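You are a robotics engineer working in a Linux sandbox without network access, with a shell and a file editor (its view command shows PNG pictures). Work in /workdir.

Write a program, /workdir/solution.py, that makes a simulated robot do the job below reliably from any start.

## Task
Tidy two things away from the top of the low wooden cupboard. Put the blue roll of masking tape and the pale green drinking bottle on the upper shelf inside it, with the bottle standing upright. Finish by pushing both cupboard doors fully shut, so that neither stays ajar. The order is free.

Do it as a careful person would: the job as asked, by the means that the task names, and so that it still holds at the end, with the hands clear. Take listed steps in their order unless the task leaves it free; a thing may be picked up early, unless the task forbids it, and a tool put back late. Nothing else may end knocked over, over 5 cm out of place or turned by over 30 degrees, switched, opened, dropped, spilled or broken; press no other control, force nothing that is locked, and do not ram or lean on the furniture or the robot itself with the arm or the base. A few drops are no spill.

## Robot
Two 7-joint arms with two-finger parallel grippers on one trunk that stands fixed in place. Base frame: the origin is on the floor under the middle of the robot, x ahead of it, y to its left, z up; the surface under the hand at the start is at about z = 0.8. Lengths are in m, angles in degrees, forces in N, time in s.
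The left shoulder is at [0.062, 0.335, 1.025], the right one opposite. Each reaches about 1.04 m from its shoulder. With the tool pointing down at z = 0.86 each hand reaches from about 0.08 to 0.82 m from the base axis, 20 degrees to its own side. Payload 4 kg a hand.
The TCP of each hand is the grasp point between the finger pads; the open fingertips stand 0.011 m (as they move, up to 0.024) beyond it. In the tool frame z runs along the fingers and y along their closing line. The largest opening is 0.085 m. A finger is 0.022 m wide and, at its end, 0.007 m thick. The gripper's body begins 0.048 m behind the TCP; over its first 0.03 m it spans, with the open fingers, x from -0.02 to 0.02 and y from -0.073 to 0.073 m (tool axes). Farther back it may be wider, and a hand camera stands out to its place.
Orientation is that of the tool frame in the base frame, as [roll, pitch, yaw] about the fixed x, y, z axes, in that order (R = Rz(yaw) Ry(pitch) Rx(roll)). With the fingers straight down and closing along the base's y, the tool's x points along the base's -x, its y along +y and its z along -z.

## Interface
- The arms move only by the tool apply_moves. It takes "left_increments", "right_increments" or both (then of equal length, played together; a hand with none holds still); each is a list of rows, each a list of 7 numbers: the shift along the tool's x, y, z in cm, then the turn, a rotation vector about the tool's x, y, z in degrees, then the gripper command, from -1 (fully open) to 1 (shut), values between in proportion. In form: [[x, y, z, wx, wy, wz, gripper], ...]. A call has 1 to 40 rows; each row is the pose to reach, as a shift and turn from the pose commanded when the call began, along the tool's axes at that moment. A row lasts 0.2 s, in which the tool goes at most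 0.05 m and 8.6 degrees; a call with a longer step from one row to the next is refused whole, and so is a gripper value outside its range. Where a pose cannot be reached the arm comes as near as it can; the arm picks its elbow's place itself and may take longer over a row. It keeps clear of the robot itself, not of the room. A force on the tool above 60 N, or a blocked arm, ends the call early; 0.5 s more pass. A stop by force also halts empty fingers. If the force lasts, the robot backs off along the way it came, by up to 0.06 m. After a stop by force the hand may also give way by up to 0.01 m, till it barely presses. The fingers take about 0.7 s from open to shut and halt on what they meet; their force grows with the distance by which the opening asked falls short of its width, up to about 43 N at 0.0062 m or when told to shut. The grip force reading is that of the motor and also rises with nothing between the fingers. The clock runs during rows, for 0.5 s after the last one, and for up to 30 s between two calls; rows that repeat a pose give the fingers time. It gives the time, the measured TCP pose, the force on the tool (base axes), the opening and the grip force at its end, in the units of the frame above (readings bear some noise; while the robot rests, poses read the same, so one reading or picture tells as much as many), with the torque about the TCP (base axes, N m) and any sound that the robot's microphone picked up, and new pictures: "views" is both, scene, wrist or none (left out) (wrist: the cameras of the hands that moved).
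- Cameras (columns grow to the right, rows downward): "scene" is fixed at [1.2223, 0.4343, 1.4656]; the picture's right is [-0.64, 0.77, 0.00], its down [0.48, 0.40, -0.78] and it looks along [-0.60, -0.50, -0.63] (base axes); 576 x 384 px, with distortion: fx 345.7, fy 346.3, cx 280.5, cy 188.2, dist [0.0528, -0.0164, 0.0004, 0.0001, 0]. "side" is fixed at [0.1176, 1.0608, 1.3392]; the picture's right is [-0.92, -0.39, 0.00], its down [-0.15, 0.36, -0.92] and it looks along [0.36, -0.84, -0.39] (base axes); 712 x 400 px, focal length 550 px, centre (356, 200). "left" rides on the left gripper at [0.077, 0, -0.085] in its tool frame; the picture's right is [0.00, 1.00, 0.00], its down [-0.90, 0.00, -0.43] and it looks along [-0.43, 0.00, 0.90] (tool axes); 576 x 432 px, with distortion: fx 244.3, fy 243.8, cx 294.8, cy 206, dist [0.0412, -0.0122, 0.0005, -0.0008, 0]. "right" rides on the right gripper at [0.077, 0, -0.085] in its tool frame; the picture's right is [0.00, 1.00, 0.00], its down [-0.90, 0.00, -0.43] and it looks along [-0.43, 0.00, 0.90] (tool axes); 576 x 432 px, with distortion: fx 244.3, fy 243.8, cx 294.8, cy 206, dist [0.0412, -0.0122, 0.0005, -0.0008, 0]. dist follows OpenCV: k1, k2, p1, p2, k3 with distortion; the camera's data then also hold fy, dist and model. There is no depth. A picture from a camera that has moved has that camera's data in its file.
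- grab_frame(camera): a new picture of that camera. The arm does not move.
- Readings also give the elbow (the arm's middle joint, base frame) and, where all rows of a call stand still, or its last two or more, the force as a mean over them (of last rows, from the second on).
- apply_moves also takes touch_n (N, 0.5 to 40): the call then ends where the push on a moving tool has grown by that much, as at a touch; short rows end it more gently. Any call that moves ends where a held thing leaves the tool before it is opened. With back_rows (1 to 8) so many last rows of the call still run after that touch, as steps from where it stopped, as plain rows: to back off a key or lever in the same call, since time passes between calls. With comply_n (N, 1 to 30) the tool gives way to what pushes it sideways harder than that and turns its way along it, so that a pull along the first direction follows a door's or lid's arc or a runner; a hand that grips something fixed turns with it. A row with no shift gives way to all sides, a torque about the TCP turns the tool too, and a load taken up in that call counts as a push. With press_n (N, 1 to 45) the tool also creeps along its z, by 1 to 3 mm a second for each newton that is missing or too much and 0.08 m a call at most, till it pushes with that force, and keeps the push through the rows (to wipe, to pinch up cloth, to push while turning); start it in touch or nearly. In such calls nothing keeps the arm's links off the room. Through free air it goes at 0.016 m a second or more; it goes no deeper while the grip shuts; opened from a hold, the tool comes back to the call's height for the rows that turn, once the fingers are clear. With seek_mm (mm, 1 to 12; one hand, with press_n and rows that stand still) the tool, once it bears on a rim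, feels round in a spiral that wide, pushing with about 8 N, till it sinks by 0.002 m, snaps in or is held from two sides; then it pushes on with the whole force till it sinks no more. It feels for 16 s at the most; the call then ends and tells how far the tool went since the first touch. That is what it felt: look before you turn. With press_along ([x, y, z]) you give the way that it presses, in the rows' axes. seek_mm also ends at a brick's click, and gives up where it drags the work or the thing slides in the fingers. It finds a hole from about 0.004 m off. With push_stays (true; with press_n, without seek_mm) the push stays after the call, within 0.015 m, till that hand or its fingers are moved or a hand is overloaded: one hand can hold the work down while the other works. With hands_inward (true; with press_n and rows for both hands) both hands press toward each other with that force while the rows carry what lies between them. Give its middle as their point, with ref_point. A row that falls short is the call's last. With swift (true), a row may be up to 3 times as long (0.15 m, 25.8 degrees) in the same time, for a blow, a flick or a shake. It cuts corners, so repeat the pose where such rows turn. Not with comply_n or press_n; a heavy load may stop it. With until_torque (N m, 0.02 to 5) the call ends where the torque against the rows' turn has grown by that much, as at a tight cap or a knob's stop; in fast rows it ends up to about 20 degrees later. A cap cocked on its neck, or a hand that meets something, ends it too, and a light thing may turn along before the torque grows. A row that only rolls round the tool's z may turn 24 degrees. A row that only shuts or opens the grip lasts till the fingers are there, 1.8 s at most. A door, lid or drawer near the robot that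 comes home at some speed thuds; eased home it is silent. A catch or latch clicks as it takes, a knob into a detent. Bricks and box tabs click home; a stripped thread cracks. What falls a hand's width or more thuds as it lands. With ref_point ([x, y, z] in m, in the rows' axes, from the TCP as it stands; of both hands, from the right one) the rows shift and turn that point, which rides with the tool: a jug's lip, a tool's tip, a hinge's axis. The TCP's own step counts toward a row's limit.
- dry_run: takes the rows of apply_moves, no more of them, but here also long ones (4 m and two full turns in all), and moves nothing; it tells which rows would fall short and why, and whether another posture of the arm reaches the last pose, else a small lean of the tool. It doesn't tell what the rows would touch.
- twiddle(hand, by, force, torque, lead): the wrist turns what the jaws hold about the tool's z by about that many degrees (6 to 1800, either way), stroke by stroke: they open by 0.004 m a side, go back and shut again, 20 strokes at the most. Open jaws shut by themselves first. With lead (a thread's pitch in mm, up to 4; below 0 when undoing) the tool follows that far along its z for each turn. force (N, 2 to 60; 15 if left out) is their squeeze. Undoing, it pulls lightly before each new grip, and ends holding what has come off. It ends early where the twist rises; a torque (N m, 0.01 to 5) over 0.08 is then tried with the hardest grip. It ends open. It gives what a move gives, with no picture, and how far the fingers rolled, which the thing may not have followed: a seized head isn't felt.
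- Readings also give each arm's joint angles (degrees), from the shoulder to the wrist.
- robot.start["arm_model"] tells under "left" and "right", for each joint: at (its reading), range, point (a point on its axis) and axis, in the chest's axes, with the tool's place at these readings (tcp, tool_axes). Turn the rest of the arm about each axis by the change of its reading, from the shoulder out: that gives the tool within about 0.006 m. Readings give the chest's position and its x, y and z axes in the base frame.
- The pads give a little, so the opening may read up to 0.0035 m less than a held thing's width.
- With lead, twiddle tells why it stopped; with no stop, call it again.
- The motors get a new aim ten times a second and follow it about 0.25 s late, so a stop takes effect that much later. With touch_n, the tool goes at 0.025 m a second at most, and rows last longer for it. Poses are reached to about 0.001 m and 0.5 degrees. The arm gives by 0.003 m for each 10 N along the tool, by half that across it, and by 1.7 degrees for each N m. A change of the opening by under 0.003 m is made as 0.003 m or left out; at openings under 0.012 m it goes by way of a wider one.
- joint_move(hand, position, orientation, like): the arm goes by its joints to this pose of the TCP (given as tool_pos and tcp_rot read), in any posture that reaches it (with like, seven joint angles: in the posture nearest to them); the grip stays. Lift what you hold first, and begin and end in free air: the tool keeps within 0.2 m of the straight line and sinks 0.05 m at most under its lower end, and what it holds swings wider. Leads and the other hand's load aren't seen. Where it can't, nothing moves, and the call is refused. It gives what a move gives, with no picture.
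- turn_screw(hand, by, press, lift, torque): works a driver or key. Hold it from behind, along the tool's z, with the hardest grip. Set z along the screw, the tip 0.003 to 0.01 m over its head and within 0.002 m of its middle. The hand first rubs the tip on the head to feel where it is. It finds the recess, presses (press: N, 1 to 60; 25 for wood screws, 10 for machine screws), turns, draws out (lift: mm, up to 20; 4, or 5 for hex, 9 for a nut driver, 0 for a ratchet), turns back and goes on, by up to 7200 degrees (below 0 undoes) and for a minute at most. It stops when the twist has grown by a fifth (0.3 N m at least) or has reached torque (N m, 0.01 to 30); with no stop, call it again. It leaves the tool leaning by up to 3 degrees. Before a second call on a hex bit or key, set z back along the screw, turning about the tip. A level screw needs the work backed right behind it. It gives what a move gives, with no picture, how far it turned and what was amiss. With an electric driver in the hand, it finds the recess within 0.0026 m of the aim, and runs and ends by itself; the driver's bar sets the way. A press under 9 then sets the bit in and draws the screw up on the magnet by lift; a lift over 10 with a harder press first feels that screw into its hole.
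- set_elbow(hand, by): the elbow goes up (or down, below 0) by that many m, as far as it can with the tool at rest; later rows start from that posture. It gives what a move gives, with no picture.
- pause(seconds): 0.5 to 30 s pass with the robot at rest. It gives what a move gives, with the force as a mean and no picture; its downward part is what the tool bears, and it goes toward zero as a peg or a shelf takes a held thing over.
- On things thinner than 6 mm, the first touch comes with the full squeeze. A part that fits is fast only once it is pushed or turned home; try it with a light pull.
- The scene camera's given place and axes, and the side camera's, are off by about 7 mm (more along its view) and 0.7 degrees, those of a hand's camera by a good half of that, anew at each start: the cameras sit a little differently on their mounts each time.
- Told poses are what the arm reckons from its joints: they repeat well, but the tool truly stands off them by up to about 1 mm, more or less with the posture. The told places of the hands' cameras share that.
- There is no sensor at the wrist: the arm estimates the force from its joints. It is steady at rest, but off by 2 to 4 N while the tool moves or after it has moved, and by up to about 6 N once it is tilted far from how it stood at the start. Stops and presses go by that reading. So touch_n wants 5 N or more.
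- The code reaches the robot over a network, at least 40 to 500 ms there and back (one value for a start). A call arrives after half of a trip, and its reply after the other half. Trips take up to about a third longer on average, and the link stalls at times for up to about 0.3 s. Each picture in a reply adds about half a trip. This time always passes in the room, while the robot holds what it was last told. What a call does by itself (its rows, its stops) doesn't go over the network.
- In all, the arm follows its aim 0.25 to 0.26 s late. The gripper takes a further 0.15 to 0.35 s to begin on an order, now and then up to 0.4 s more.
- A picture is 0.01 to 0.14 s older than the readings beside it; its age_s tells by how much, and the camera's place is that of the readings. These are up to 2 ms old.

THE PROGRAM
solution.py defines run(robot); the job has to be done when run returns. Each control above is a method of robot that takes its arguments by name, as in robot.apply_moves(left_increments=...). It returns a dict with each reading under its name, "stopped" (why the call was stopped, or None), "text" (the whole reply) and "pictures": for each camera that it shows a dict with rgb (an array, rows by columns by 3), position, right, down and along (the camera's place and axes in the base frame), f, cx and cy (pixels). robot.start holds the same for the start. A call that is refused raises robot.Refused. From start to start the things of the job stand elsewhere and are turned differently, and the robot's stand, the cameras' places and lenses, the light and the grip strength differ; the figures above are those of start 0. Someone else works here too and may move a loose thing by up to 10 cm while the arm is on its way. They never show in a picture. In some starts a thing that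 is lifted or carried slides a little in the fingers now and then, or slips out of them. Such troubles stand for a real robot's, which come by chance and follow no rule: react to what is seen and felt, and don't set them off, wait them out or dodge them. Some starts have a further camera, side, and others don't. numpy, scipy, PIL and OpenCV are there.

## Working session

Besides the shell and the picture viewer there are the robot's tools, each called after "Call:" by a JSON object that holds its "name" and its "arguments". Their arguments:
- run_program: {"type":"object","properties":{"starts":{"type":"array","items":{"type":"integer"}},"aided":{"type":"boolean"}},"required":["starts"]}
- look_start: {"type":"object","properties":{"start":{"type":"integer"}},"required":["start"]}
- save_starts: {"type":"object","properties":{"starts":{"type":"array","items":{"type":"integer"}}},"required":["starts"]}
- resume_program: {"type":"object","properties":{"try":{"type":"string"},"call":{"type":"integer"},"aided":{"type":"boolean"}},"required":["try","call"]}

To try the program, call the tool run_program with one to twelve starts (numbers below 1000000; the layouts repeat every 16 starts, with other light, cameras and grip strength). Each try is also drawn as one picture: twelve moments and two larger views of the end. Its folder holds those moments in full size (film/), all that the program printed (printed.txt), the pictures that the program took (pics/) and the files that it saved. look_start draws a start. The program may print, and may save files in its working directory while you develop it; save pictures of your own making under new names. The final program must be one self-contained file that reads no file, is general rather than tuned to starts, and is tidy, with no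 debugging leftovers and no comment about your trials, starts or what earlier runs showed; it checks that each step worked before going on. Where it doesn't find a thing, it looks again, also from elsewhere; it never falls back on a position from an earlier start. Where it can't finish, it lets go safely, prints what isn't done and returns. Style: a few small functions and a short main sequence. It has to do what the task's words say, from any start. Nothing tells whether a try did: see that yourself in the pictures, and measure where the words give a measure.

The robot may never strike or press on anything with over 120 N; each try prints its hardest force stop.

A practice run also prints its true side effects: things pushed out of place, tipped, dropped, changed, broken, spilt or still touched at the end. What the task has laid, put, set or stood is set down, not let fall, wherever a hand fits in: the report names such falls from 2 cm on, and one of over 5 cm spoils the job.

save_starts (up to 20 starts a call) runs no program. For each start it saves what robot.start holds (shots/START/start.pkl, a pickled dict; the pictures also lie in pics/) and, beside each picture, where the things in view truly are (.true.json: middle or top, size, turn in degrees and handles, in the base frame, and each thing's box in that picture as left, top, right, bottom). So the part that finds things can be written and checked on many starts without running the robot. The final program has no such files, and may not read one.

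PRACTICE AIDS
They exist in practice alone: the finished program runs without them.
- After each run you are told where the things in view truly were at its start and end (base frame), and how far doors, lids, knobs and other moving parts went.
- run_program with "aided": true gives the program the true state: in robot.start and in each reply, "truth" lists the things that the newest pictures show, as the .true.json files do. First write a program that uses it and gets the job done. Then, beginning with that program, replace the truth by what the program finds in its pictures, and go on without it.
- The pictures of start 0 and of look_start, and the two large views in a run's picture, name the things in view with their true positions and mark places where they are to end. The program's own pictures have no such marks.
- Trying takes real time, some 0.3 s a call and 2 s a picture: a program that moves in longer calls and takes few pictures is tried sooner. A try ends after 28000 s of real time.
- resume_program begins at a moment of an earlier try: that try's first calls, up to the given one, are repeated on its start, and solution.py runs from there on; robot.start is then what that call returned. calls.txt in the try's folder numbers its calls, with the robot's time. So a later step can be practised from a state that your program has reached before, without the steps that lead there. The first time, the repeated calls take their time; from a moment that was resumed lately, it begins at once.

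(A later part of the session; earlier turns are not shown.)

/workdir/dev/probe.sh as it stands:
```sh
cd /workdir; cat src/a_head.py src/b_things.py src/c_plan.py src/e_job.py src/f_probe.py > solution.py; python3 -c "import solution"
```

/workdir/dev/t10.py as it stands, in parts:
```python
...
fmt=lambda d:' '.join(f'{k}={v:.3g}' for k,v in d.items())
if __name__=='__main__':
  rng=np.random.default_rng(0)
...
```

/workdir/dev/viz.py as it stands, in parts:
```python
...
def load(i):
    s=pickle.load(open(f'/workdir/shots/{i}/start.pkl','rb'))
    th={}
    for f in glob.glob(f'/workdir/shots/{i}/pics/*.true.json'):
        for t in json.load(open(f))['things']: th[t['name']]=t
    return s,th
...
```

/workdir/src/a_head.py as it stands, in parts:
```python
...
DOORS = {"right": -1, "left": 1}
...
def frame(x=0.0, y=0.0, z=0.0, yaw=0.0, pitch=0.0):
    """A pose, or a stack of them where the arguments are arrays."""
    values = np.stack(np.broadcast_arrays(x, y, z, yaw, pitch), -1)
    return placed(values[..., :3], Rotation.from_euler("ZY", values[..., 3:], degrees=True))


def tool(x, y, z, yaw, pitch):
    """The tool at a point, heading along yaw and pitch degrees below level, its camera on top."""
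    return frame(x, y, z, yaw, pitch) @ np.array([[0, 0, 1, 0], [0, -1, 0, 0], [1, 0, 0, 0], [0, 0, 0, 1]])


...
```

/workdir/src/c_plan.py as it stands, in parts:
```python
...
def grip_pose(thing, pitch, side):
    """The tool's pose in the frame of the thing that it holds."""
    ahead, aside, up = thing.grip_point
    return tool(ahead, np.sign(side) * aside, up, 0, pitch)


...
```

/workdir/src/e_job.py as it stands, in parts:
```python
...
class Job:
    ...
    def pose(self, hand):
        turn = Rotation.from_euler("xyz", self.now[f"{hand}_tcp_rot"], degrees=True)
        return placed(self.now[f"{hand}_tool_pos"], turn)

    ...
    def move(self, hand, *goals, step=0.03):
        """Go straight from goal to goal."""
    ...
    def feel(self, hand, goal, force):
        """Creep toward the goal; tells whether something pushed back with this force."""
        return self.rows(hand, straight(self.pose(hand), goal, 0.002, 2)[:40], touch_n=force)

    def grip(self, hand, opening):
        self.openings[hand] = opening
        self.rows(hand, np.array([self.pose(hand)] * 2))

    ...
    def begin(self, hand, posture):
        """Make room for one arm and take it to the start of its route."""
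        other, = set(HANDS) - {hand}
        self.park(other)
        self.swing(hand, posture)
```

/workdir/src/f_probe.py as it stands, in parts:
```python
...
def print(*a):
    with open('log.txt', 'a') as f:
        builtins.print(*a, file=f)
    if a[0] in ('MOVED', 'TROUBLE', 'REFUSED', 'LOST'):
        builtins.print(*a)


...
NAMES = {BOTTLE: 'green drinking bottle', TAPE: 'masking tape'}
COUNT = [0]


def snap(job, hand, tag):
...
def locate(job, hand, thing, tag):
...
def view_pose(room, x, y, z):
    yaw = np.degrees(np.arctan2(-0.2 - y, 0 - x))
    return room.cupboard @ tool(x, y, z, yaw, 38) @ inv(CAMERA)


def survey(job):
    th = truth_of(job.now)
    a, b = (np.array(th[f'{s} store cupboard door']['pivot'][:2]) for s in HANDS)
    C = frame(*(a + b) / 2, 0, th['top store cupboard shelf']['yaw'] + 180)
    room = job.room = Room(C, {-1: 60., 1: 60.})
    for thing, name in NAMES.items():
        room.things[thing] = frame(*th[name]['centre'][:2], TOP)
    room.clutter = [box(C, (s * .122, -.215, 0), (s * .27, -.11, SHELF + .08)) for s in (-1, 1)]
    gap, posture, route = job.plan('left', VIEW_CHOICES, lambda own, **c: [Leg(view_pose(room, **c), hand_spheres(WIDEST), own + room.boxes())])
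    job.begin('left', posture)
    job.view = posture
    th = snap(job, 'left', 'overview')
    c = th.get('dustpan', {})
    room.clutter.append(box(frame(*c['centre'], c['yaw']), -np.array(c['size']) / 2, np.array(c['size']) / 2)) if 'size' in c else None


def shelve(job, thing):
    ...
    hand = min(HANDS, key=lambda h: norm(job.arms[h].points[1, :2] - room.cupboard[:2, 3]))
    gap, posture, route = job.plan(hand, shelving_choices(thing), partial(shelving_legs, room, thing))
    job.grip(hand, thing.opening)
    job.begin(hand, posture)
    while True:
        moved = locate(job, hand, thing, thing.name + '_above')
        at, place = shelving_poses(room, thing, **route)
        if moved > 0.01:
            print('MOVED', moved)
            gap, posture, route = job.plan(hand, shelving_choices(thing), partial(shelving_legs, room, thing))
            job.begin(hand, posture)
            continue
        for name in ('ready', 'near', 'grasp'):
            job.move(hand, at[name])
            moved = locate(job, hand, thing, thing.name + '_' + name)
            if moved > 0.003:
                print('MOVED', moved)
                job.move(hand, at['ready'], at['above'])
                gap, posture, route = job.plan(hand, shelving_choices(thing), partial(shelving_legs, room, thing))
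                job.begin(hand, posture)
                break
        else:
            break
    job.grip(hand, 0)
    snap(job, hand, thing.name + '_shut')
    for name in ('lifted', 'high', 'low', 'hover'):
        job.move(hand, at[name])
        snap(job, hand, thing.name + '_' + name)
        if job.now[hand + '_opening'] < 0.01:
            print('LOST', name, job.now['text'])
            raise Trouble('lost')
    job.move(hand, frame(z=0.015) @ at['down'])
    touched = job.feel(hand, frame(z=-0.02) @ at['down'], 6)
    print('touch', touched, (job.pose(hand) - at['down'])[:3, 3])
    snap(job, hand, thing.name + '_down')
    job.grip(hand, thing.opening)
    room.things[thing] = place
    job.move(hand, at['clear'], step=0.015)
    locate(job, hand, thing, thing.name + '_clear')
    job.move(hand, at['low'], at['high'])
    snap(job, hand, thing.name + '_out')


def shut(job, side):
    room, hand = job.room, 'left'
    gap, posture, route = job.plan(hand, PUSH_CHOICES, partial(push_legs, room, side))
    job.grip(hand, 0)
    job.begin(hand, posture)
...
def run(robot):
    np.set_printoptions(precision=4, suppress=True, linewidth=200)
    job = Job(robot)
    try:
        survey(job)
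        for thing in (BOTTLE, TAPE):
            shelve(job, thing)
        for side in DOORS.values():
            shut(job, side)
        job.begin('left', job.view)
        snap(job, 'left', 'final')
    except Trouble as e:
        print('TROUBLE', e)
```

```bash
cd /workdir; grep -v ' jm ' runs/012_start5/log.txt | cut -c1-200 | sed 's/, .left store cup.*//; s/q \[[^]]*\]//' | head -60; echo; tail -8 runs/012_start7/log.txt | cut -c1-260; grep -h '^plan' runs/012*/log.txt | cut -c1-60 | awk '{printf "%s %s | ", $2, $3} NR%5==0{print ""}'
```

```text
plan left 0.04 [ -6.  64. -27.  48. -55.  77. 106.] {'x': 0.05, 'y': 0.282, 'z': 1.14}
  snap overview {'masking tape': ([0.494, -0.579, 0.812], 0), 'green drinking': ([0.496, -0.403, 0.899], 0)
plan right 0.029 [  68.   32.   25.   98.   46.   91. -130.] {'pitch': 21.684, 'side': 0.118, 'pick_yaw': -71.207, 'high_x': -0.021, 'high_y': 0.134, 'high_yaw': -50.868, 'low_x': 0.194, 'low_y': 0.09
23.4 right rows 2 {} err [-0.1 -0.1  0. ]  F [-0.7, -1.1, 0.7] op 0.0853  
  snap bottle_above {'masking tape': ([0.494, -0.579, 0.812], 0), 'green drinking': ([0.496, -0.403, 0.899], 0)
36.0 right rows 5 {} err [ 1.1  0.2 -0.9]  F [-0.1, 0.1, 1.2] op 0.0853  
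  snap bottle_ready {'masking tape': ([0.494, -0.579, 0.812], 0), 'green drinking': ([0.496, -0.403, 0.899], 0)
37.5 right rows 3 {} err [-0.5 -0.1 -0. ]  F [-0.9, -0.2, 1.0] op 0.0853  
  snap bottle_near {'masking tape': ([0.494, -0.579, 0.812], 0), 'green drinking': ([0.496, -0.403, 0.899], 0)
38.7 right rows 3 {} err [-0.2  0.   1.1]  F [-0.4, -0.8, 1.5] op 0.0853  
  snap bottle_grasp {'masking tape': ([0.494, -0.579, 0.812], 0), 'green drinking': ([0.496, -0.403, 0.899], 0)
40.9 right rows 2 {} err [-0.2  0.  -0.4]  F [-0.7, -0.2, 1.3] op 0.0696  
  snap bottle_shut {'masking tape': ([0.494, -0.579, 0.812], 0), 'green drinking': ([0.496, -0.403, 0.899], 0)
42.1 right rows 3 {} err [-0.  -0.3  0.5]  F [1.1, -2.3, -2.8] op 0.0692  
  snap bottle_lifted {'masking tape': ([0.494, -0.579, 0.812], 0), 'green drinking': ([0.496, -0.402, 0.986], 1)
45.3 right rows 12 {} err [ 0.5 -0.4 -2.3]  F [0.5, -1.3, -0.7] op 0.0692  
  snap bottle_high {'masking tape': ([0.494, -0.579, 0.812], 0), 'green drinking': ([0.628, -0.094, 0.983], 0)
49.1 right rows 16 {} err [1.4 0.2 0.9]  F [-0.7, -0.4, -3.9] op 0.0692  
  snap bottle_low {'masking tape': ([0.494, -0.579, 0.812], 0), 'green drinking': ([0.845, -0.133, 0.586], 1)
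52.6 right rows 14 {} err [0.4 0.4 1.5]  F [-0.4, 1.4, -2.0] op 0.0692  
  snap bottle_hover {'masking tape': ([0.494, -0.579, 0.812], 0), 'green drinking': ([0.596, -0.458, 0.586], 1)
53.6 right rows 1 {} err [-0.5 -0.2 -0.3]  F [-1.3, -0.7, -3.0] op 0.0692  
55.9 right rows 18 {'touch_n': 6} err [-0.2 -0.6 24.2]  F [0.6, -1.2, -1.5] op 0.0692 stopped in row 9 (right hand): the force on the tool changed by as mu
touch True [-0.0002 -0.0006  0.0042]
  snap bottle_down {'masking tape': ([0.494, -0.579, 0.812], 0), 'green drinking': ([0.596, -0.458, 0.548], 1)
57.5 right rows 2 {} err [0.1 0.1 0. ]  F [0.6, -1.1, 2.0] op 0.0853  
59.3 right rows 6 {} err [-0.4  0.6  0.2]  F [0.6, -1.4, 1.7] op 0.0853  
  snap bottle_clear {'masking tape': ([0.494, -0.579, 0.812], 0), 'green drinking': ([0.597, -0.459, 0.548], 0)
62.4 right rows 12 {} err [-0.1 -0.4 -1.5]  F [-0.6, -2.0, 1.2] op 0.0853  
66.2 right rows 16 {} err [-0.4  0.1  0. ]  F [-0.1, -0.8, 1.0] op 0.0853  
  snap bottle_out {'masking tape': ([0.494, -0.579, 0.812], 0), 'green drinking': ([0.597, -0.459, 0.548], 0)
plan right 0.037 [ 17.  21.  16.  96.  37.  63. -98.] {'pitch': 51.397, 'side': 0.673, 'pick_yaw': -79.838, 'high_x': -0.101, 'high_y': 0.078, 'high_yaw': -78.355, 'low_x': -0.15, 'low_y': 0.089, 'low
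77.6 right rows 2 {} err [-0.2  0.2  0.1]  F [0.3, -0.9, 0.7] op 0.0444  
  snap tape_above {'masking tape': ([0.494, -0.579, 0.812], 0), 'green drinking': ([0.597, -0.459, 0.548], 0)
85.8 right rows 5 {} err [-0.5 -0.3 -0.7]  F [-1.2, 0.7, 0.4] op 0.0444  
  snap tape_ready {'masking tape': ([0.494, -0.579, 0.812], 0), 'green drinking': ([0.597, -0.459, 0.548], 0)
86.9 right rows 2 {} err [0.1 0.1 0.2]  F [0.7, 0.3, 1.3] op 0.0444  
  snap tape_near {'masking tape': ([0.547, -0.573, 0.813], 0), 'green drinking': ([0.597, -0.459, 0.548], 0)
MOVED 0.0533385414123784
87.9 right rows 2 {} err [0.  0.4 0.5]  F [-0.4, -1.3, 1.5] op 0.0444  
89.5 right rows 5 {} err [-0.3  0.4  0.1]  F [-1.0, 0.4, 0.7] op 0.0444  
plan right 0.037 [  19.   20.   20.   97.   34.   65. -100.] {'pitch': 52.405, 'side': -0.661, 'pick_yaw': -85.464, 'high_x': -0.008, 'high_y': 0.096, 'high_yaw': -72.411, 'low_x': 0.065, 'low_y': 0.1
  snap tape_above {'masking tape': ([0.564, -0.571, 0.812], 0), 'green drinking': ([0.597, -0.459, 0.548], 0)
MOVED 0.017117242768623593
plan right 0.038 [ 19.  23.  22.  92.  31.  67. -99.] {'pitch': 53.021, 'side': -0.988, 'pick_yaw': -86.994, 'high_x': -0.012, 'high_y': 0.134, 'high_yaw': -36.667, 'low_x': 0.024, 'low_y': 0.103, 'lo
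  snap tape_above {'masking tape': ([0.564, -0.571, 0.812], 0), 'green drinking': ([0.597, -0.459, 0.548], 0)
117.0 right rows 5 {} err [-0.5  0.1 -0.2]  F [-0.7, -0.7, 1.8] op 0.0444  
  snap tape_ready {'masking tape': ([0.564, -0.571, 0.812], 0), 'green drinking': ([0.597, -0.459, 0.548], 0)
118.1 right rows 2 {} err [ 0.9 -0.3 -0.3]  F [-0.1, -0.7, 2.0] op 0.0444  
  snap tape_near {'masking tape': ([0.564, -0.571, 0.812], 0), 'green drinking': ([0.597, -0.459, 0.548], 0)
119.1 right rows 2 {} err [-0.5  1.4  0.5]  F [0.6, 1.2, 1.6] op 0.0444  
  snap tape_grasp {'masking tape': ([0.564, -0.571, 0.812], 0), 'green drinking': ([0.597, -0.459, 0.548], 0)
120.9 right rows 2 {} err [-0.1 -0.1  0. ]  F [0.8, -0.3, 2.1] op 0.0204  
  snap tape_shut {'masking tape': ([0.564, -0.568, 0.813], 0), 'green drinking': ([0.597, -0.459, 0.548], 0)
122.3 right rows 3 {} err [-0.1 -0.6 -0.2]  F [-0.3, -0.5, 2.4] op 0.0204  
  snap tape_lifted {'masking tape': ([0.564, -0.57, 0.902], 0), 'green drinking': ([0.597, -0.459, 0.548], 0)
126.0 right rows 15 {} err [ 0.6  0.3 -0.9]  F [0.8, -0.6, -0.3] op 0.02  
  snap tape_high {'masking tape': ([0.639, -0.093, 0.901], 4), 'green drinking': ([0.597, -0.459, 0.548], 0)
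129.4 right rows 14 {} err [-1.3  0.3  1. ]  F [1.0, -1.6, 1.6] op 0.02  
  snap tape_low {'masking tape': ([0.673, -0.125, 0.502], 4), 'green drinking': ([0.597, -0.459, 0.548], 0)

61.4 left rows 3 {} err [-0.2  0.3 -1.6] q [-10.  43.  -1. 117.  99. -73. -21.] F [2.0, -0.4, 1.7] op 0.0852  
  snap bottle_near {'masking tape': ([0.746, -0.156, 0.812], 0), 'green drinking': ([0.491, 0.025, 0.899], 0), 'left store cup': ([0.778, 0.624, 0.441], 60.0), 'right store cu': ([0.367, 0.211, 0.441], 60.0)}
63.3 left rows 3 {} err [-0.5  0.1  0. ] q [ -3.  45.  -6. 117.  90. -66. -19.] F [2.9, 1.4, 1.6] op 0.0852  
  snap bottle_grasp {'masking tape': ([0.746, -0.156, 0.812], 0), 'green drinking': ([0.491, 0.025, 0.899], 0), 'left store cup': ([0.778, 0.624, 0.441], 60.0), 'right store cu': ([0.367, 0.211, 0.441], 60.0)}
66.0 left rows 2 {} err [ 1.2  0.3 -0.3] q [ -3.  45.  -6. 117.  89. -66. -19.] F [2.4, 0.4, 0.0] op 0.0672  
  snap bottle_shut {'masking tape': ([0.746, -0.156, 0.812], 0), 'green drinking': ([0.491, 0.025, 0.899], 0), 'left store cup': ([0.778, 0.624, 0.441], 60.0), 'right store cu': ([0.367, 0.211, 0.441], 60.0)}
68.4 left rows 4 {} err [-0.3  0.3 -2.7] q [ -3.  33.  -6. 115.  95. -67. -34.] F [2.1, -1.1, 3.1] op 0.0491 stopped in row 4 (left hand): the held thing left the tool; the commanded pose is now the measured one 
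TROUBLE the left arm was stopped: stopped in row 4 (left hand): the held thing left the tool; the commanded pose is now the measured one
left 0.04 | left 0.035 | left 0.031 | left 0.022 | left 0.022 | 
left 0.04 | right 0.03 | right 0.019 | left 0.031 | left 0.015 | 
left 0.04 | left 0.035 | left 0.034 | left 0.018 | left 0.017 | 
left 0.04 | left 0.035 | left 0.036 | left 0.015 | left 0.022 | 
left 0.04 | right 0.029 | right 0.037 | right 0.037 | right 0.038 | 
left 0.025 | left 0.015 | left 0.04 | right 0.027 | right 0.036 | 
left 0.025 | left 0.016 | left 0.04 | left 0.035 | left 0.031 | 
left 0.019 | left 0.017 | left 0.04 | left 0.035 | 
```

```bash
cd /workdir; cat > dev/snaps.py <<'E'
import sys,glob,pickle,cv2,numpy as np
def snaps(pat): return [(f,pickle.load(open(f,'rb'))) for f in sorted(glob.glob('/workdir/runs/'+pat))]
def sheet(imgs,cols,name,S=1.0):
    imgs=[cv2.resize(np.ascontiguousarray(i),None,fx=S,fy=S,interpolation=cv2.INTER_AREA) for i in imgs]
    h=max(i.shape[0] for i in imgs); w=max(i.shape[1] for i in imgs)
    out=np.zeros((h*((len(imgs)+cols-1)//cols),w*cols,3),np.uint8)
    for k,i in enumerate(imgs): out[k//cols*h:k//cols*h+i.shape[0],k%cols*w:k%cols*w+i.shape[1]]=i
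    cv2.imwrite(f'/workdir/pics/{name}.png',out[...,::-1])
def label(img,t):
    img=np.ascontiguousarray(img).copy(); cv2.putText(img,t,(4,22),0,0.7,(255,255,0),2); return img
if __name__=='__main__':
    sheet([label(s['pic']['rgb'],f.split('/')[-2][4:]+' '+s['tag']) for f,s in snaps(sys.argv[1])],int(sys.argv[2]),'a',float(sys.argv[3]))
E
python3 dev/snaps.py '012_start2/snap_0[012]*' 5 0.62
```

```text
(no output)
```

View /workdir/pics/a.png

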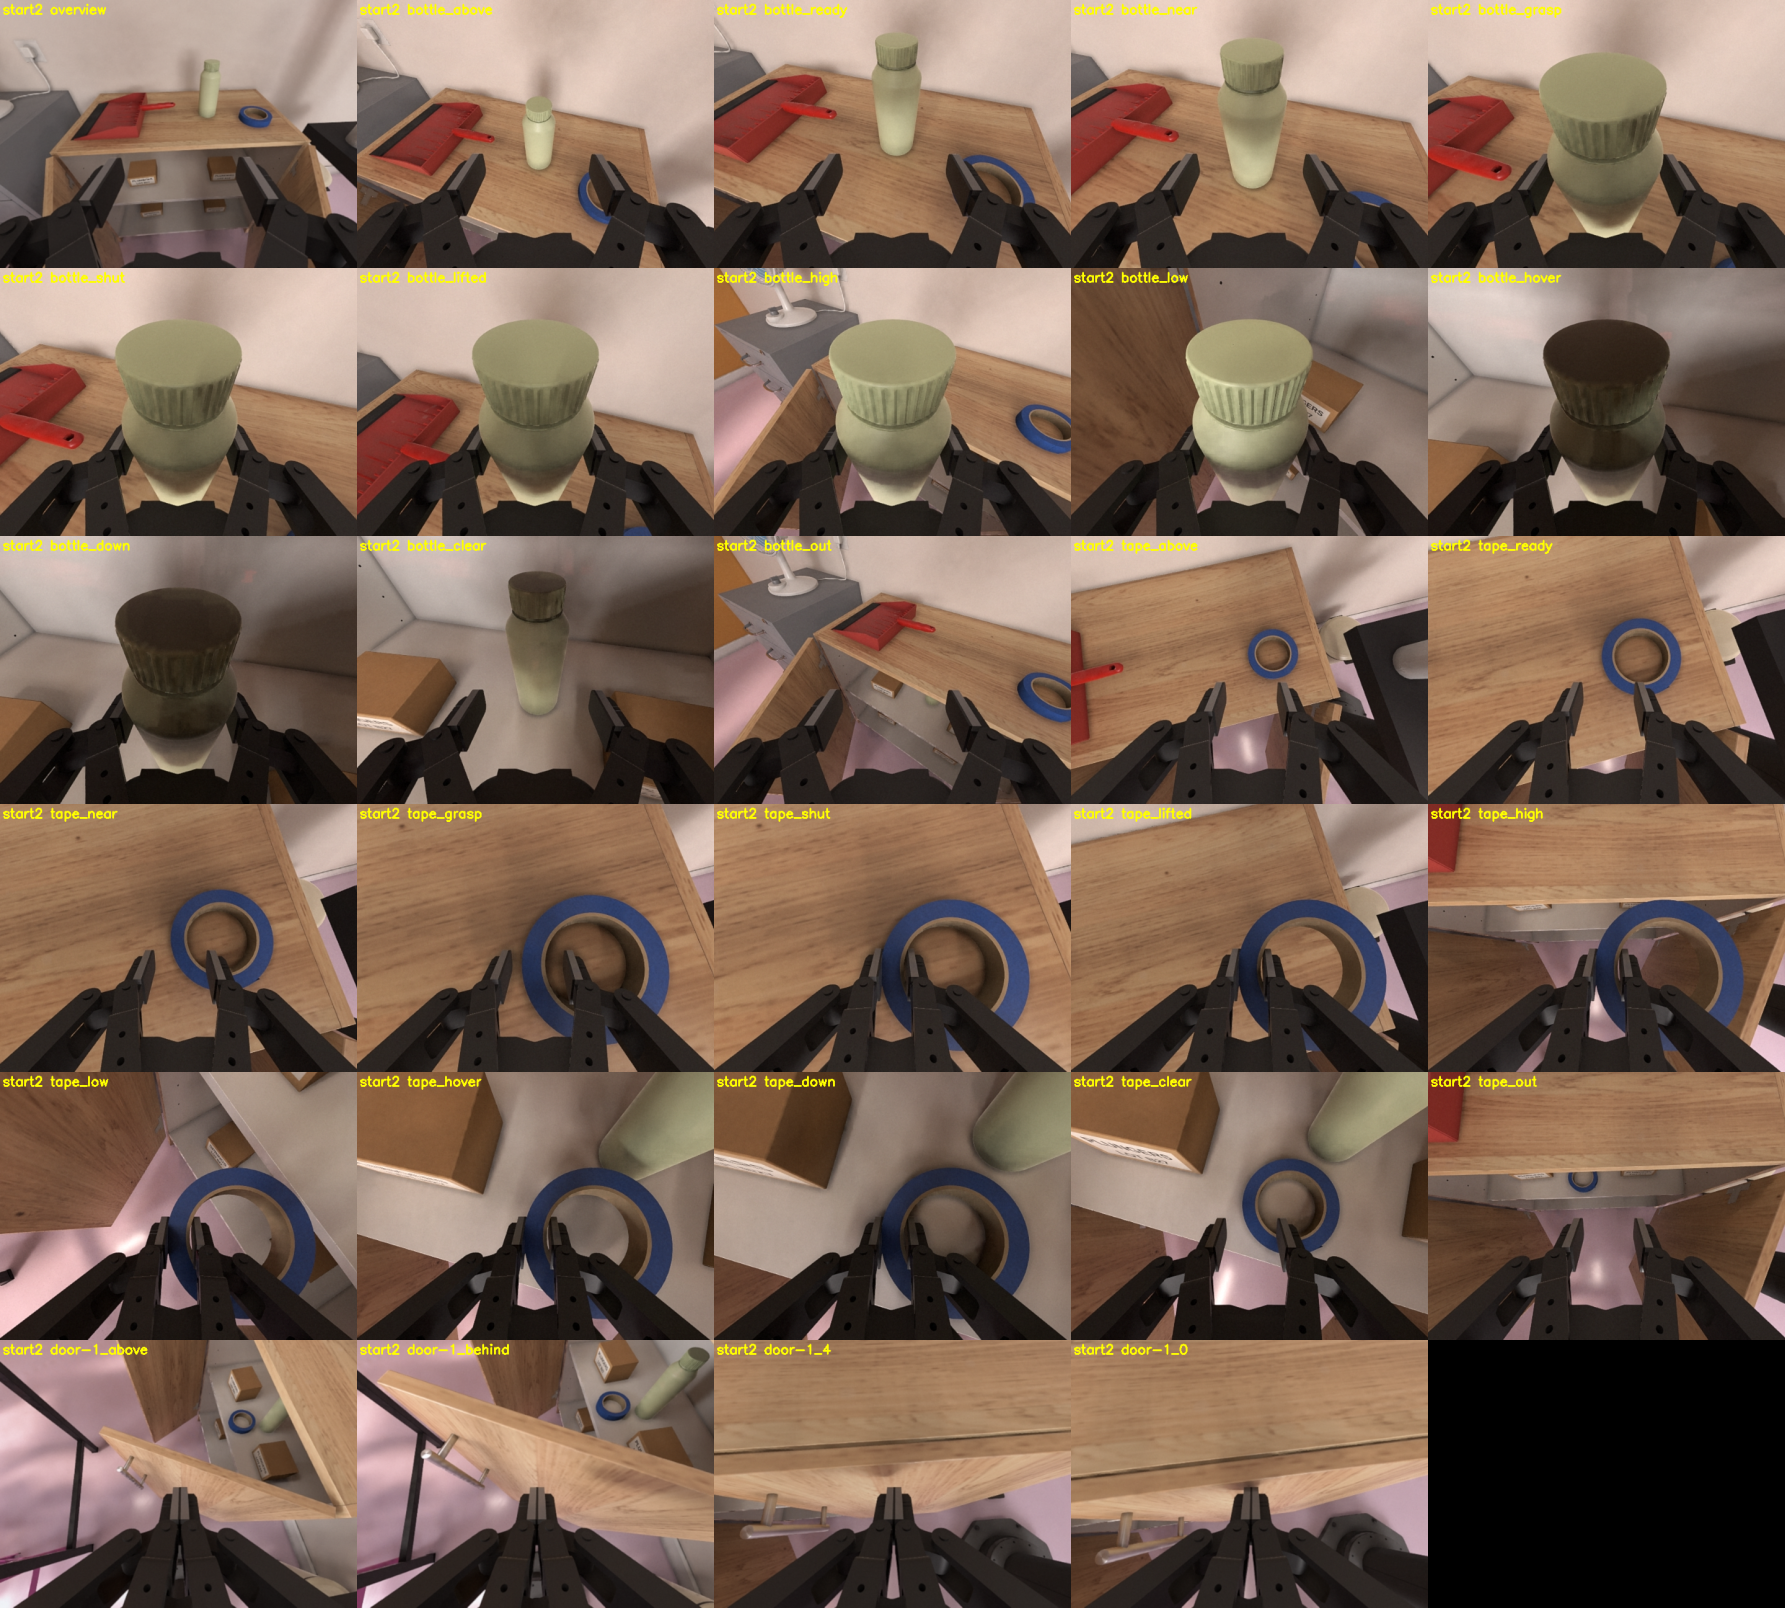

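```bash
cd /workdir; python3 - <<'E'
s=open('/workdir/src/f_probe.py').read()
s=s.replace("tool(x, y, z, yaw, 38)","tool(x, y, z, yaw, 46)")
s=s.replace("""    job.begin('left', posture)
    job.view""","""    job.grip('left', 0)
    job.begin('left', posture)
    job.view""")
old=s[s.index("    job.grip(hand, 0)\n    snap(job, hand, thing.name + '_shut')"):s.index("    job.move(hand, frame(z=0.015)")]
new='''    job.grip(hand, 0)
    th = snap(job, hand, thing.name + '_shut')
    held = lambda th: (inv(job.pose(hand) @ inv(grip_pose(thing, route['pitch'], route['side']))) @ np.r_[th[NAMES[thing]]['centre'], 1])[:3] * 1000 - [0, 0, 500 * thing.height]
    out = [f"{job.now[hand + '_opening']:.4f}"]
    for name in ('lifted', 'high', 'low', 'hover'):
        try:
            job.move(hand, at[name])
        except Trouble as e:
            th = snap(job, hand, thing.name + '_lost')
            print('LOST', thing.name, name, out, 'rise', round(job.pose(hand)[2, 3] - at['grasp'][2, 3], 3), job.now[hand + '_opening'], th.get(NAMES[thing]), job.now['text'].split('\\n')[-2:][-1][:60], job.now.get('sound'))
            if name != 'lifted':
                raise
            if job.now[hand + '_opening'] > 0.008:
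                job.feel(hand, at['grasp'], 6)
            job.grip(hand, thing.opening)
            job.move(hand, frame(z=max(0, job.pose(hand)[2, 3] - at['ready'][2, 3])) @ at['ready'], at['above'])
            locate(job, hand, thing, thing.name + '_refind')
            return shelve(job, thing)
        th = snap(job, hand, thing.name + '_' + name)
        if NAMES[thing] in th:
            out.append(f"{held(th).round()} t{th[NAMES[thing]]['tilt']}")
    print('HELD', thing.name, *out)
'''
s=s.replace(old,new).replace("'REFUSED', 'LOST')","'REFUSED', 'LOST', 'HELD')")
s=s.replace("print('MOVED', moved)","print('MOVED', thing.name, locals().get('name', 'above'), round(moved, 3))")
s=s.replace("""        for side in DOORS.values():
            shut(job, side)
        job.begin('left', job.view)
        snap(job, 'left', 'final')
""","""        if DOORS_TOO:
            for side in DOORS.values():
                shut(job, side)
            job.begin('left', job.view)
            snap(job, 'left', 'final')
""").replace("COUNT = [0]","COUNT = [0]\nDOORS_TOO = False")
open('/workdir/src/f_probe.py','w').write(s)
E
sh dev/probe.sh
```

```text
(no output)
```

Call:
{"name": "run_program", "arguments": {"starts": [7,8,9,10,11,12,13,14,15,16,17,18], "aided": true}}

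```text
start 7: the program ran to its end; ended at 29 s after 10 calls; force stops 0; side effects: none; picture: runs/013_start7/film.png
truly, at the start (base frame, m): masking tape middle [0.746, -0.156, 0.812], turned 38.0 degrees; top store cupboard shelf top [0.845, 0.145, 0.449], turned -135.0 degrees; green drinking bottle middle [0.491, 0.025, 0.899], turned 23.0 degrees; left store cupboard door middle [0.778, 0.624, 0.441], turned to 60.0 degrees (shut 0.0, open 108.0); right store cupboard door middle [0.367, 0.211, 0.441], turned to 60.0 degrees (shut 0.0, open 108.0)
truly, at the end (base frame, m): masking tape middle [0.746, -0.156, 0.812], turned 38.0 degrees; top store cupboard shelf top [0.845, 0.145, 0.449], turned -135.0 degrees; green drinking bottle middle [0.491, 0.025, 0.899], turned 23.0 degrees; left store cupboard door middle [0.778, 0.624, 0.441], turned to 60.0 degrees (shut 0.0, open 108.0); right store cupboard door middle [0.367, 0.211, 0.441], turned to 60.0 degrees (shut 0.0, open 108.0); bottle cap middle [0.491, 0.025, 0.99], turned 23.0 degrees
truly, parts that move: left store cupboard door turns from 0 (shut) to 108 (open) degrees: 60 at the start, 60 to 60 on the way, 60 at the end; right store cupboard door turns from 0 (shut) to 108 (open) degrees: 60 at the start, 60 to 60 on the way, 60 at the end
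TROUBLE the left arm did not get to its posture

start 8: the program ran to its end; ended at 193 s after 88 calls; force stops 0; side effects: none; picture: runs/013_start8/film.png
truly, at the start (base frame, m): masking tape middle [0.809, -0.079, 0.812], turned 163.0 degrees; top store cupboard shelf top [0.88, 0.11, 0.449], turned -135.0 degrees; green drinking bottle middle [0.562, -0.09, 0.899], turned -68.0 degrees; left store cupboard door middle [0.814, 0.588, 0.441], turned to 60.0 degrees (shut 0.0, open 108.0); right store cupboard door middle [0.402, 0.176, 0.441], turned to 60.0 degrees (shut 0.0, open 108.0); bottle cap middle [0.562, -0.09, 0.99], turned -68.0 degrees
truly, at the end (base frame, m): masking tape middle [0.825, 0.207, 0.461], turned 174.0 degrees; top store cupboard shelf top [0.88, 0.11, 0.449], turned -135.0 degrees; green drinking bottle middle [0.858, 0.082, 0.548], turned -18.0 degrees; left store cupboard door middle [0.814, 0.588, 0.441], turned to 60.0 degrees (shut 0.0, open 108.0); right store cupboard door middle [0.402, 0.176, 0.441], turned to 60.0 degrees (shut 0.0, open 108.0); dustpan middle [0.916, 0.181, 0.832], turned 45.0 degrees
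truly, parts that move: left store cupboard door turns from 0 (shut) to 108 (open) degrees: 60 at the start, 60 to 60 on the way, 60 at the end; right store cupboard door turns from 0 (shut) to 108 (open) degrees: 60 at the start, 60 to 60 on the way, 60 at the end
HELD bottle 0.0684 [-0. -0. -1.] t0 [-0. -0. -2.] t1 [-0. -0. -2.] t0 [-1.  0. -2.] t0
MOVED tape near 0.079
HELD tape 0.0209 [-1. -0. -1.] t1 [-2. -1.  0.] t1 [-2. -1. -0.] t1 [-1. -0.  0.] t1

start 9: the program ran to its end; ended at 28 s after 10 calls; force stops 0; side effects: none; picture: runs/013_start9/film.png
truly, at the start (base frame, m): masking tape middle [0.692, -0.061, 0.812], turned -83.0 degrees; top store cupboard shelf top [0.845, 0.216, 0.449], turned -135.0 degrees; green drinking bottle middle [0.626, 0.218, 0.899], turned -48.0 degrees; left store cupboard door middle [0.779, 0.694, 0.441], turned to 60.0 degrees (shut 0.0, open 108.0); right store cupboard door middle [0.367, 0.282, 0.441], turned to 60.0 degrees (shut 0.0, open 108.0); bottle cap middle [0.627, 0.218, 0.99], turned -48.0 degrees
truly, at the end (base frame, m): masking tape middle [0.692, -0.061, 0.812], turned -83.0 degrees; top store cupboard shelf top [0.845, 0.216, 0.449], turned -135.0 degrees; green drinking bottle middle [0.626, 0.218, 0.899], turned -48.0 degrees; left store cupboard door middle [0.779, 0.694, 0.441], turned to 60.0 degrees (shut 0.0, open 108.0); right store cupboard door middle [0.367, 0.282, 0.441], turned to 60.0 degrees (shut 0.0, open 108.0); bottle cap middle [0.627, 0.218, 0.99], turned -48.0 degrees
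truly, parts that move: left store cupboard door turns from 0 (shut) to 108 (open) degrees: 60 at the start, 60 to 60 on the way, 60 at the end; right store cupboard door turns from 0 (shut) to 108 (open) degrees: 60 at the start, 60 to 60 on the way, 60 at the end
TROUBLE the left arm did not get to its posture

start 10: the program ran to its end; ended at 31 s after 13 calls; force stops 0; side effects: none; picture: runs/013_start10/film.png
truly, at the start (base frame, m): masking tape middle [0.779, -0.068, 0.812], turned -24.0 degrees; top store cupboard shelf top [0.845, 0.145, 0.449], turned -135.0 degrees; green drinking bottle middle [0.624, 0.161, 0.899], turned 121.0 degrees; left store cupboard door middle [0.778, 0.624, 0.441], turned to 60.0 degrees (shut 0.0, open 108.0); right store cupboard door middle [0.367, 0.211, 0.441], turned to 60.0 degrees (shut 0.0, open 108.0)
truly, at the end (base frame, m): masking tape middle [0.779, -0.068, 0.812], turned -24.0 degrees; top store cupboard shelf top [0.845, 0.145, 0.449], turned -135.0 degrees; green drinking bottle middle [0.624, 0.161, 0.899], turned 121.0 degrees; left store cupboard door middle [0.778, 0.624, 0.441], turned to 60.0 degrees (shut 0.0, open 108.0); right store cupboard door middle [0.367, 0.211, 0.441], turned to 60.0 degrees (shut 0.0, open 108.0); bottle cap middle [0.624, 0.161, 0.99], turned 121.0 degrees
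truly, parts that move: left store cupboard door turns from 0 (shut) to 108 (open) degrees: 60 at the start, 60 to 60 on the way, 60 at the end; right store cupboard door turns from 0 (shut) to 108 (open) degrees: 60 at the start, 60 to 60 on the way, 60 at the end
TROUBLE the left arm did not get to its posture

start 11: the program ran to its end; ended at 140 s after 76 calls; force stops 0; side effects: none; picture: runs/013_start11/film.png
truly, at the start (base frame, m): masking tape middle [0.879, 0.027, 0.812], turned -38.0 degrees; top store cupboard shelf top [0.88, 0.181, 0.449], turned -135.0 degrees; green drinking bottle middle [0.66, 0.191, 0.899], turned 46.0 degrees; left store cupboard door middle [0.814, 0.659, 0.441], turned to 60.0 degrees (shut 0.0, open 108.0); right store cupboard door middle [0.402, 0.247, 0.441], turned to 60.0 degrees (shut 0.0, open 108.0); bottle cap middle [0.66, 0.191, 0.99], turned 46.0 degrees
truly, at the end (base frame, m): masking tape middle [0.832, 0.283, 0.461], turned -44.0 degrees; top store cupboard shelf top [0.88, 0.181, 0.449], turned -135.0 degrees; green drinking bottle middle [0.876, 0.172, 0.548], turned -2.0 degrees; left store cupboard door middle [0.814, 0.659, 0.441], turned to 60.0 degrees (shut 0.0, open 108.0); right store cupboard door middle [0.402, 0.247, 0.441], turned to 60.0 degrees (shut 0.0, open 108.0); dustpan middle [0.973, 0.309, 0.832], turned 45.0 degrees
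truly, parts that move: left store cupboard door turns from 0 (shut) to 108 (open) degrees: 60 at the start, 60 to 60 on the way, 60 at the end; right store cupboard door turns from 0 (shut) to 108 (open) degrees: 60 at the start, 60 to 60 on the way, 60 at the end
REFUSED left [  65.  -14.   70.   58.  -51.   48. -146.] [  73.  -31.   68.   67.  -71.   30. -152.] it found no way there; nothing moved
REFUSED left [  65.  -14.   70.   58.  -51.   48. -146.] [  81.  -49.   67.   76.  -91.   11. -158.] it found no way there; nothing moved
REFUSED left [  65.  -14.   70.   58.  -51.   48. -146.] [  71.  -34.   73.   78.  -80.   22. -147.] it found no way there; nothing moved
HELD bottle 0.0680 [ 2. -1. -2.] t0 [ 2. -2. -1.] t0 [ 3. -0. -0.] t0 [ 4. -1.  1.] t0
HELD tape 0.0204 [-1. -1.  1.] t1 [-2. -1.  0.] t1 [-0.  0.  1.] t1 [ 0. -1.  1.] t1

start 12: the program ran to its end; ended at 22 s after 9 calls; force stops 0; side effects: none; picture: runs/013_start12/film.png
truly, at the start (base frame, m): masking tape middle [0.584, -0.072, 0.812], turned 38.0 degrees; top store cupboard shelf top [0.845, 0.145, 0.449], turned -135.0 degrees; green drinking bottle middle [0.649, 0.058, 0.899], turned 115.0 degrees; left store cupboard door middle [0.779, 0.623, 0.441], turned to 60.0 degrees (shut 0.0, open 108.0); right store cupboard door middle [0.367, 0.211, 0.441], turned to 60.0 degrees (shut 0.0, open 108.0); bottle cap middle [0.649, 0.058, 0.99], turned 115.0 degrees
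truly, at the end (base frame, m): masking tape middle [0.584, -0.072, 0.812], turned 38.0 degrees; top store cupboard shelf top [0.845, 0.145, 0.449], turned -135.0 degrees; green drinking bottle middle [0.649, 0.058, 0.899], turned 115.0 degrees; left store cupboard door middle [0.779, 0.623, 0.441], turned to 60.0 degrees (shut 0.0, open 108.0); right store cupboard door middle [0.367, 0.211, 0.441], turned to 60.0 degrees (shut 0.0, open 108.0); bottle cap middle [0.649, 0.058, 0.99], turned 115.0 degrees
truly, parts that move: left store cupboard door turns from 0 (shut) to 108 (open) degrees: 60 at the start, 60 to 60 on the way, 60 at the end; right store cupboard door turns from 0 (shut) to 108 (open) degrees: 60 at the start, 60 to 60 on the way, 60 at the end
TROUBLE the left arm did not get to its posture

start 13: the program ran to its end; ended at 150 s after 75 calls; force stops 0; side effects: none; picture: runs/013_start13/film.png
truly, at the start (base frame, m): masking tape middle [0.618, -0.485, 0.812], turned 155.0 degrees; top store cupboard shelf top [0.65, -0.445, 0.449], turned 180.0 degrees; green drinking bottle middle [0.539, -0.282, 0.899], turned 94.0 degrees; left store cupboard door middle [0.941, -0.06, 0.441], turned to 60.0 degrees (shut 0.0, open 108.0); right store cupboard door middle [0.359, -0.06, 0.441], turned to 60.0 degrees (shut 0.0, open 108.0); bottle cap middle [0.539, -0.282, 0.99], turned 94.0 degrees
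truly, at the end (base frame, m): masking tape middle [0.685, -0.334, 0.461], turned 106.0 degrees; top store cupboard shelf top [0.65, -0.445, 0.449], turned 180.0 degrees; green drinking bottle middle [0.607, -0.443, 0.548], turned 60.0 degrees; left store cupboard door middle [0.941, -0.06, 0.441], turned to 60.0 degrees (shut 0.0, open 108.0); right store cupboard door middle [0.359, -0.06, 0.441], turned to 60.0 degrees (shut 0.0, open 108.0); dustpan middle [0.926, -0.42, 0.832], turned 0.0 degrees; bottle cap middle [0.607, -0.443, 0.639], turned 60.0 degrees
truly, parts that move: left store cupboard door turns from 0 (shut) to 108 (open) degrees: 60 at the start, 60 to 60 on the way, 60 at the end; right store cupboard door turns from 0 (shut) to 108 (open) degrees: 60 at the start, 60 to 60 on the way, 60 at the end
HELD bottle 0.0688 [ 0. -0. -2.] t0 [-0. -0. -2.] t0 [-1. -0. -3.] t0 [ 0. -0. -3.] t0
HELD tape 0.0200 [-3.  1.  0.] t1 [-4. -0.  0.] t1 [-3. -0. -0.] t1 [-3.  0. -0.] t1

start 14: the program ran to its end; ended at 148 s after 75 calls; force stops 0; side effects: none; picture: runs/013_start14/film.png
truly, at the start (base frame, m): masking tape middle [0.397, -0.567, 0.812], turned 25.0 degrees; top store cupboard shelf top [0.7, -0.445, 0.449], turned 180.0 degrees; green drinking bottle middle [0.345, -0.392, 0.899], turned 125.0 degrees; left store cupboard door middle [0.991, -0.06, 0.441], turned to 60.0 degrees (shut 0.0, open 108.0); right store cupboard door middle [0.409, -0.06, 0.441], turned to 60.0 degrees (shut 0.0, open 108.0); bottle cap middle [0.345, -0.392, 0.99], turned 125.0 degrees; dustpan middle [0.734, -0.42, 0.832], turned 0.0 degrees
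truly, at the end (base frame, m): masking tape middle [0.707, -0.338, 0.461], turned 84.0 degrees; top store cupboard shelf top [0.7, -0.445, 0.449], turned 180.0 degrees; green drinking bottle middle [0.652, -0.467, 0.548], turned 119.0 degrees; left store cupboard door middle [0.991, -0.06, 0.441], turned to 60.0 degrees (shut 0.0, open 108.0); right store cupboard door middle [0.409, -0.06, 0.441], turned to 60.0 degrees (shut 0.0, open 108.0); dustpan middle [0.734, -0.42, 0.832], turned 0.0 degrees
truly, parts that move: left store cupboard door turns from 0 (shut) to 108 (open) degrees: 60 at the start, 60 to 60 on the way, 60 at the end; right store cupboard door turns from 0 (shut) to 108 (open) degrees: 60 at the start, 60 to 60 on the way, 60 at the end
HELD bottle 0.0695 [ 0. -1. -2.] t0 [ 1. -2. -1.] t0 [-1.  0. -5.] t1 [-1. -1. -8.] t1
HELD tape 0.0204 [-3. -1. -0.] t0 [-2.  0.  0.] t3 [-0. -1. -1.] t6 [ 0. -1. -1.] t6

start 15: the program ran to its end; ended at 126 s after 71 calls; force stops 0; side effects: none; picture: runs/013_start15/film.png
truly, at the start (base frame, m): masking tape middle [0.358, -0.48, 0.812], turned 160.0 degrees; top store cupboard shelf top [0.65, -0.445, 0.449], turned 180.0 degrees; green drinking bottle middle [0.447, -0.309, 0.899], turned 65.0 degrees; left store cupboard door middle [0.941, -0.06, 0.441], turned to 60.0 degrees (shut 0.0, open 108.0); right store cupboard door middle [0.359, -0.06, 0.441], turned to 60.0 degrees (shut 0.0, open 108.0); bottle cap middle [0.447, -0.309, 0.99], turned 65.0 degrees
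truly, at the end (base frame, m): masking tape middle [0.685, -0.334, 0.461], turned -156.0 degrees; top store cupboard shelf top [0.65, -0.445, 0.449], turned 180.0 degrees; green drinking bottle middle [0.616, -0.446, 0.548], turned 48.0 degrees; left store cupboard door middle [0.941, -0.06, 0.441], turned to 60.0 degrees (shut 0.0, open 108.0); right store cupboard door middle [0.359, -0.06, 0.441], turned to 60.0 degrees (shut 0.0, open 108.0); dustpan middle [0.847, -0.42, 0.832], turned 0.0 degrees; bottle cap middle [0.616, -0.446, 0.639], turned 48.0 degrees
truly, parts that move: left store cupboard door turns from 0 (shut) to 108 (open) degrees: 60 at the start, 60 to 60 on the way, 60 at the end; right store cupboard door turns from 0 (shut) to 108 (open) degrees: 60 at the start, 60 to 60 on the way, 60 at the end
HELD bottle 0.0692 [ 1. -0. -2.] t0 [-0. -0. -1.] t1 [-1.  0. -3.] t0 [-0.  1. -4.] t1
HELD tape 0.0204 [-4.  1.  1.] t1 [-4.  1.  0.] t1 [-4.  0. -0.] t2 [-2.  0. -0.] t2

start 16: the program ran to its end; ended at 131 s after 74 calls; force stops 0; side effects: none; picture: runs/013_start16/film.png
truly, at the start (base frame, m): masking tape middle [0.409, -0.524, 0.812], turned 128.0 degrees; top store cupboard shelf top [0.65, -0.445, 0.449], turned 180.0 degrees; green drinking bottle middle [0.454, -0.302, 0.899], turned 149.0 degrees; left store cupboard door middle [0.941, -0.06, 0.441], turned to 60.0 degrees (shut 0.0, open 108.0); right store cupboard door middle [0.359, -0.06, 0.441], turned to 60.0 degrees (shut 0.0, open 108.0); bottle cap middle [0.454, -0.302, 0.99], turned 149.0 degrees
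truly, at the end (base frame, m): masking tape middle [0.666, -0.337, 0.461], turned 171.0 degrees; top store cupboard shelf top [0.65, -0.445, 0.449], turned 180.0 degrees; green drinking bottle middle [0.594, -0.457, 0.548], turned 125.0 degrees; left store cupboard door middle [0.941, -0.06, 0.441], turned to 60.0 degrees (shut 0.0, open 108.0); right store cupboard door middle [0.359, -0.06, 0.441], turned to 60.0 degrees (shut 0.0, open 108.0); dustpan middle [0.8, -0.42, 0.832], turned 0.0 degrees
truly, parts that move: left store cupboard door turns from 0 (shut) to 108 (open) degrees: 60 at the start, 60 to 60 on the way, 60 at the end; right store cupboard door turns from 0 (shut) to 108 (open) degrees: 60 at the start, 60 to 60 on the way, 60 at the end
HELD bottle 0.0696 [-0. -1. -0.] t1 [-1. -0. -2.] t1 [-1.  1. -0.] t0 [ 0. -1. -1.] t1
HELD tape 0.0208 [-2.  0.  0.] t1 [-3. -0.  1.] t1 [-3.  0.  1.] t1 [-3. -0.  1.] t1

start 17: the program ran to its end; ended at 141 s after 71 calls; force stops 0; side effects: none; picture: runs/013_start17/film.png
truly, at the start (base frame, m): masking tape middle [0.684, 0.08, 0.812], turned 11.0 degrees; top store cupboard shelf top [0.88, 0.11, 0.449], turned -135.0 degrees; green drinking bottle middle [0.877, 0.271, 0.899], turned 43.0 degrees; left store cupboard door middle [0.814, 0.588, 0.441], turned to 60.0 degrees (shut 0.0, open 108.0); right store cupboard door middle [0.402, 0.176, 0.441], turned to 60.0 degrees (shut 0.0, open 108.0)
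truly, at the end (base frame, m): masking tape middle [0.825, 0.208, 0.461], turned -4.0 degrees; top store cupboard shelf top [0.88, 0.11, 0.449], turned -135.0 degrees; green drinking bottle middle [0.856, 0.084, 0.548], turned 49.0 degrees; left store cupboard door middle [0.814, 0.588, 0.441], turned to 60.0 degrees (shut 0.0, open 108.0); right store cupboard door middle [0.402, 0.176, 0.441], turned to 60.0 degrees (shut 0.0, open 108.0)
truly, parts that move: left store cupboard door turns from 0 (shut) to 108 (open) degrees: 60 at the start, 60 to 60 on the way, 60 at the end; right store cupboard door turns from 0 (shut) to 108 (open) degrees: 60 at the start, 60 to 60 on the way, 60 at the end
HELD bottle 0.0672 [ 3. -1. -2.] t1 [ 2. -1. -2.] t0 [ 1. -2. -2.] t0 [ 2. -2. -2.] t0
HELD tape 0.0192 [-3. -0. -0.] t1 [-2.  0. -1.] t1 [-3. -1. -1.] t0 [-2. -0. -0.] t1

start 18: the program ran to its end; ended at 157 s after 78 calls; force stops 0; side effects: none; picture: runs/013_start18/film.png
truly, at the start (base frame, m): masking tape middle [0.427, -0.429, 0.812], turned -154.0 degrees; top store cupboard shelf top [0.7, -0.495, 0.449], turned 180.0 degrees; green drinking bottle middle [0.601, -0.479, 0.899], turned 15.0 degrees; left store cupboard door middle [0.991, -0.11, 0.441], turned to 60.0 degrees (shut 0.0, open 108.0); right store cupboard door middle [0.409, -0.11, 0.441], turned to 60.0 degrees (shut 0.0, open 108.0); bottle cap middle [0.601, -0.479, 0.99], turned 15.0 degrees
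truly, at the end (base frame, m): masking tape middle [0.724, -0.387, 0.461], turned -114.0 degrees; top store cupboard shelf top [0.7, -0.495, 0.449], turned 180.0 degrees; green drinking bottle middle [0.647, -0.509, 0.548], turned 13.0 degrees; left store cupboard door middle [0.991, -0.11, 0.441], turned to 60.0 degrees (shut 0.0, open 108.0); right store cupboard door middle [0.409, -0.11, 0.441], turned to 60.0 degrees (shut 0.0, open 108.0); bottle cap middle [0.647, -0.509, 0.639], turned 13.0 degrees; dustpan middle [0.896, -0.47, 0.832], turned 0.0 degrees
truly, parts that move: left store cupboard door turns from 0 (shut) to 108 (open) degrees: 60 at the start, 60 to 60 on the way, 60 at the end; right store cupboard door turns from 0 (shut) to 108 (open) degrees: 60 at the start, 60 to 60 on the way, 60 at the end
HELD bottle 0.0692 [ 1.  1. -1.] t0 [ 1.  0. -1.] t0 [ 1.  1. -1.] t0 [ 1.  1. -2.] t1
HELD tape 0.0207 [-3.  0.  1.] t1 [-3. -0.  1.] t1 [-1. -1. -1.] t8 [ 0.  0. -1.] t8
```

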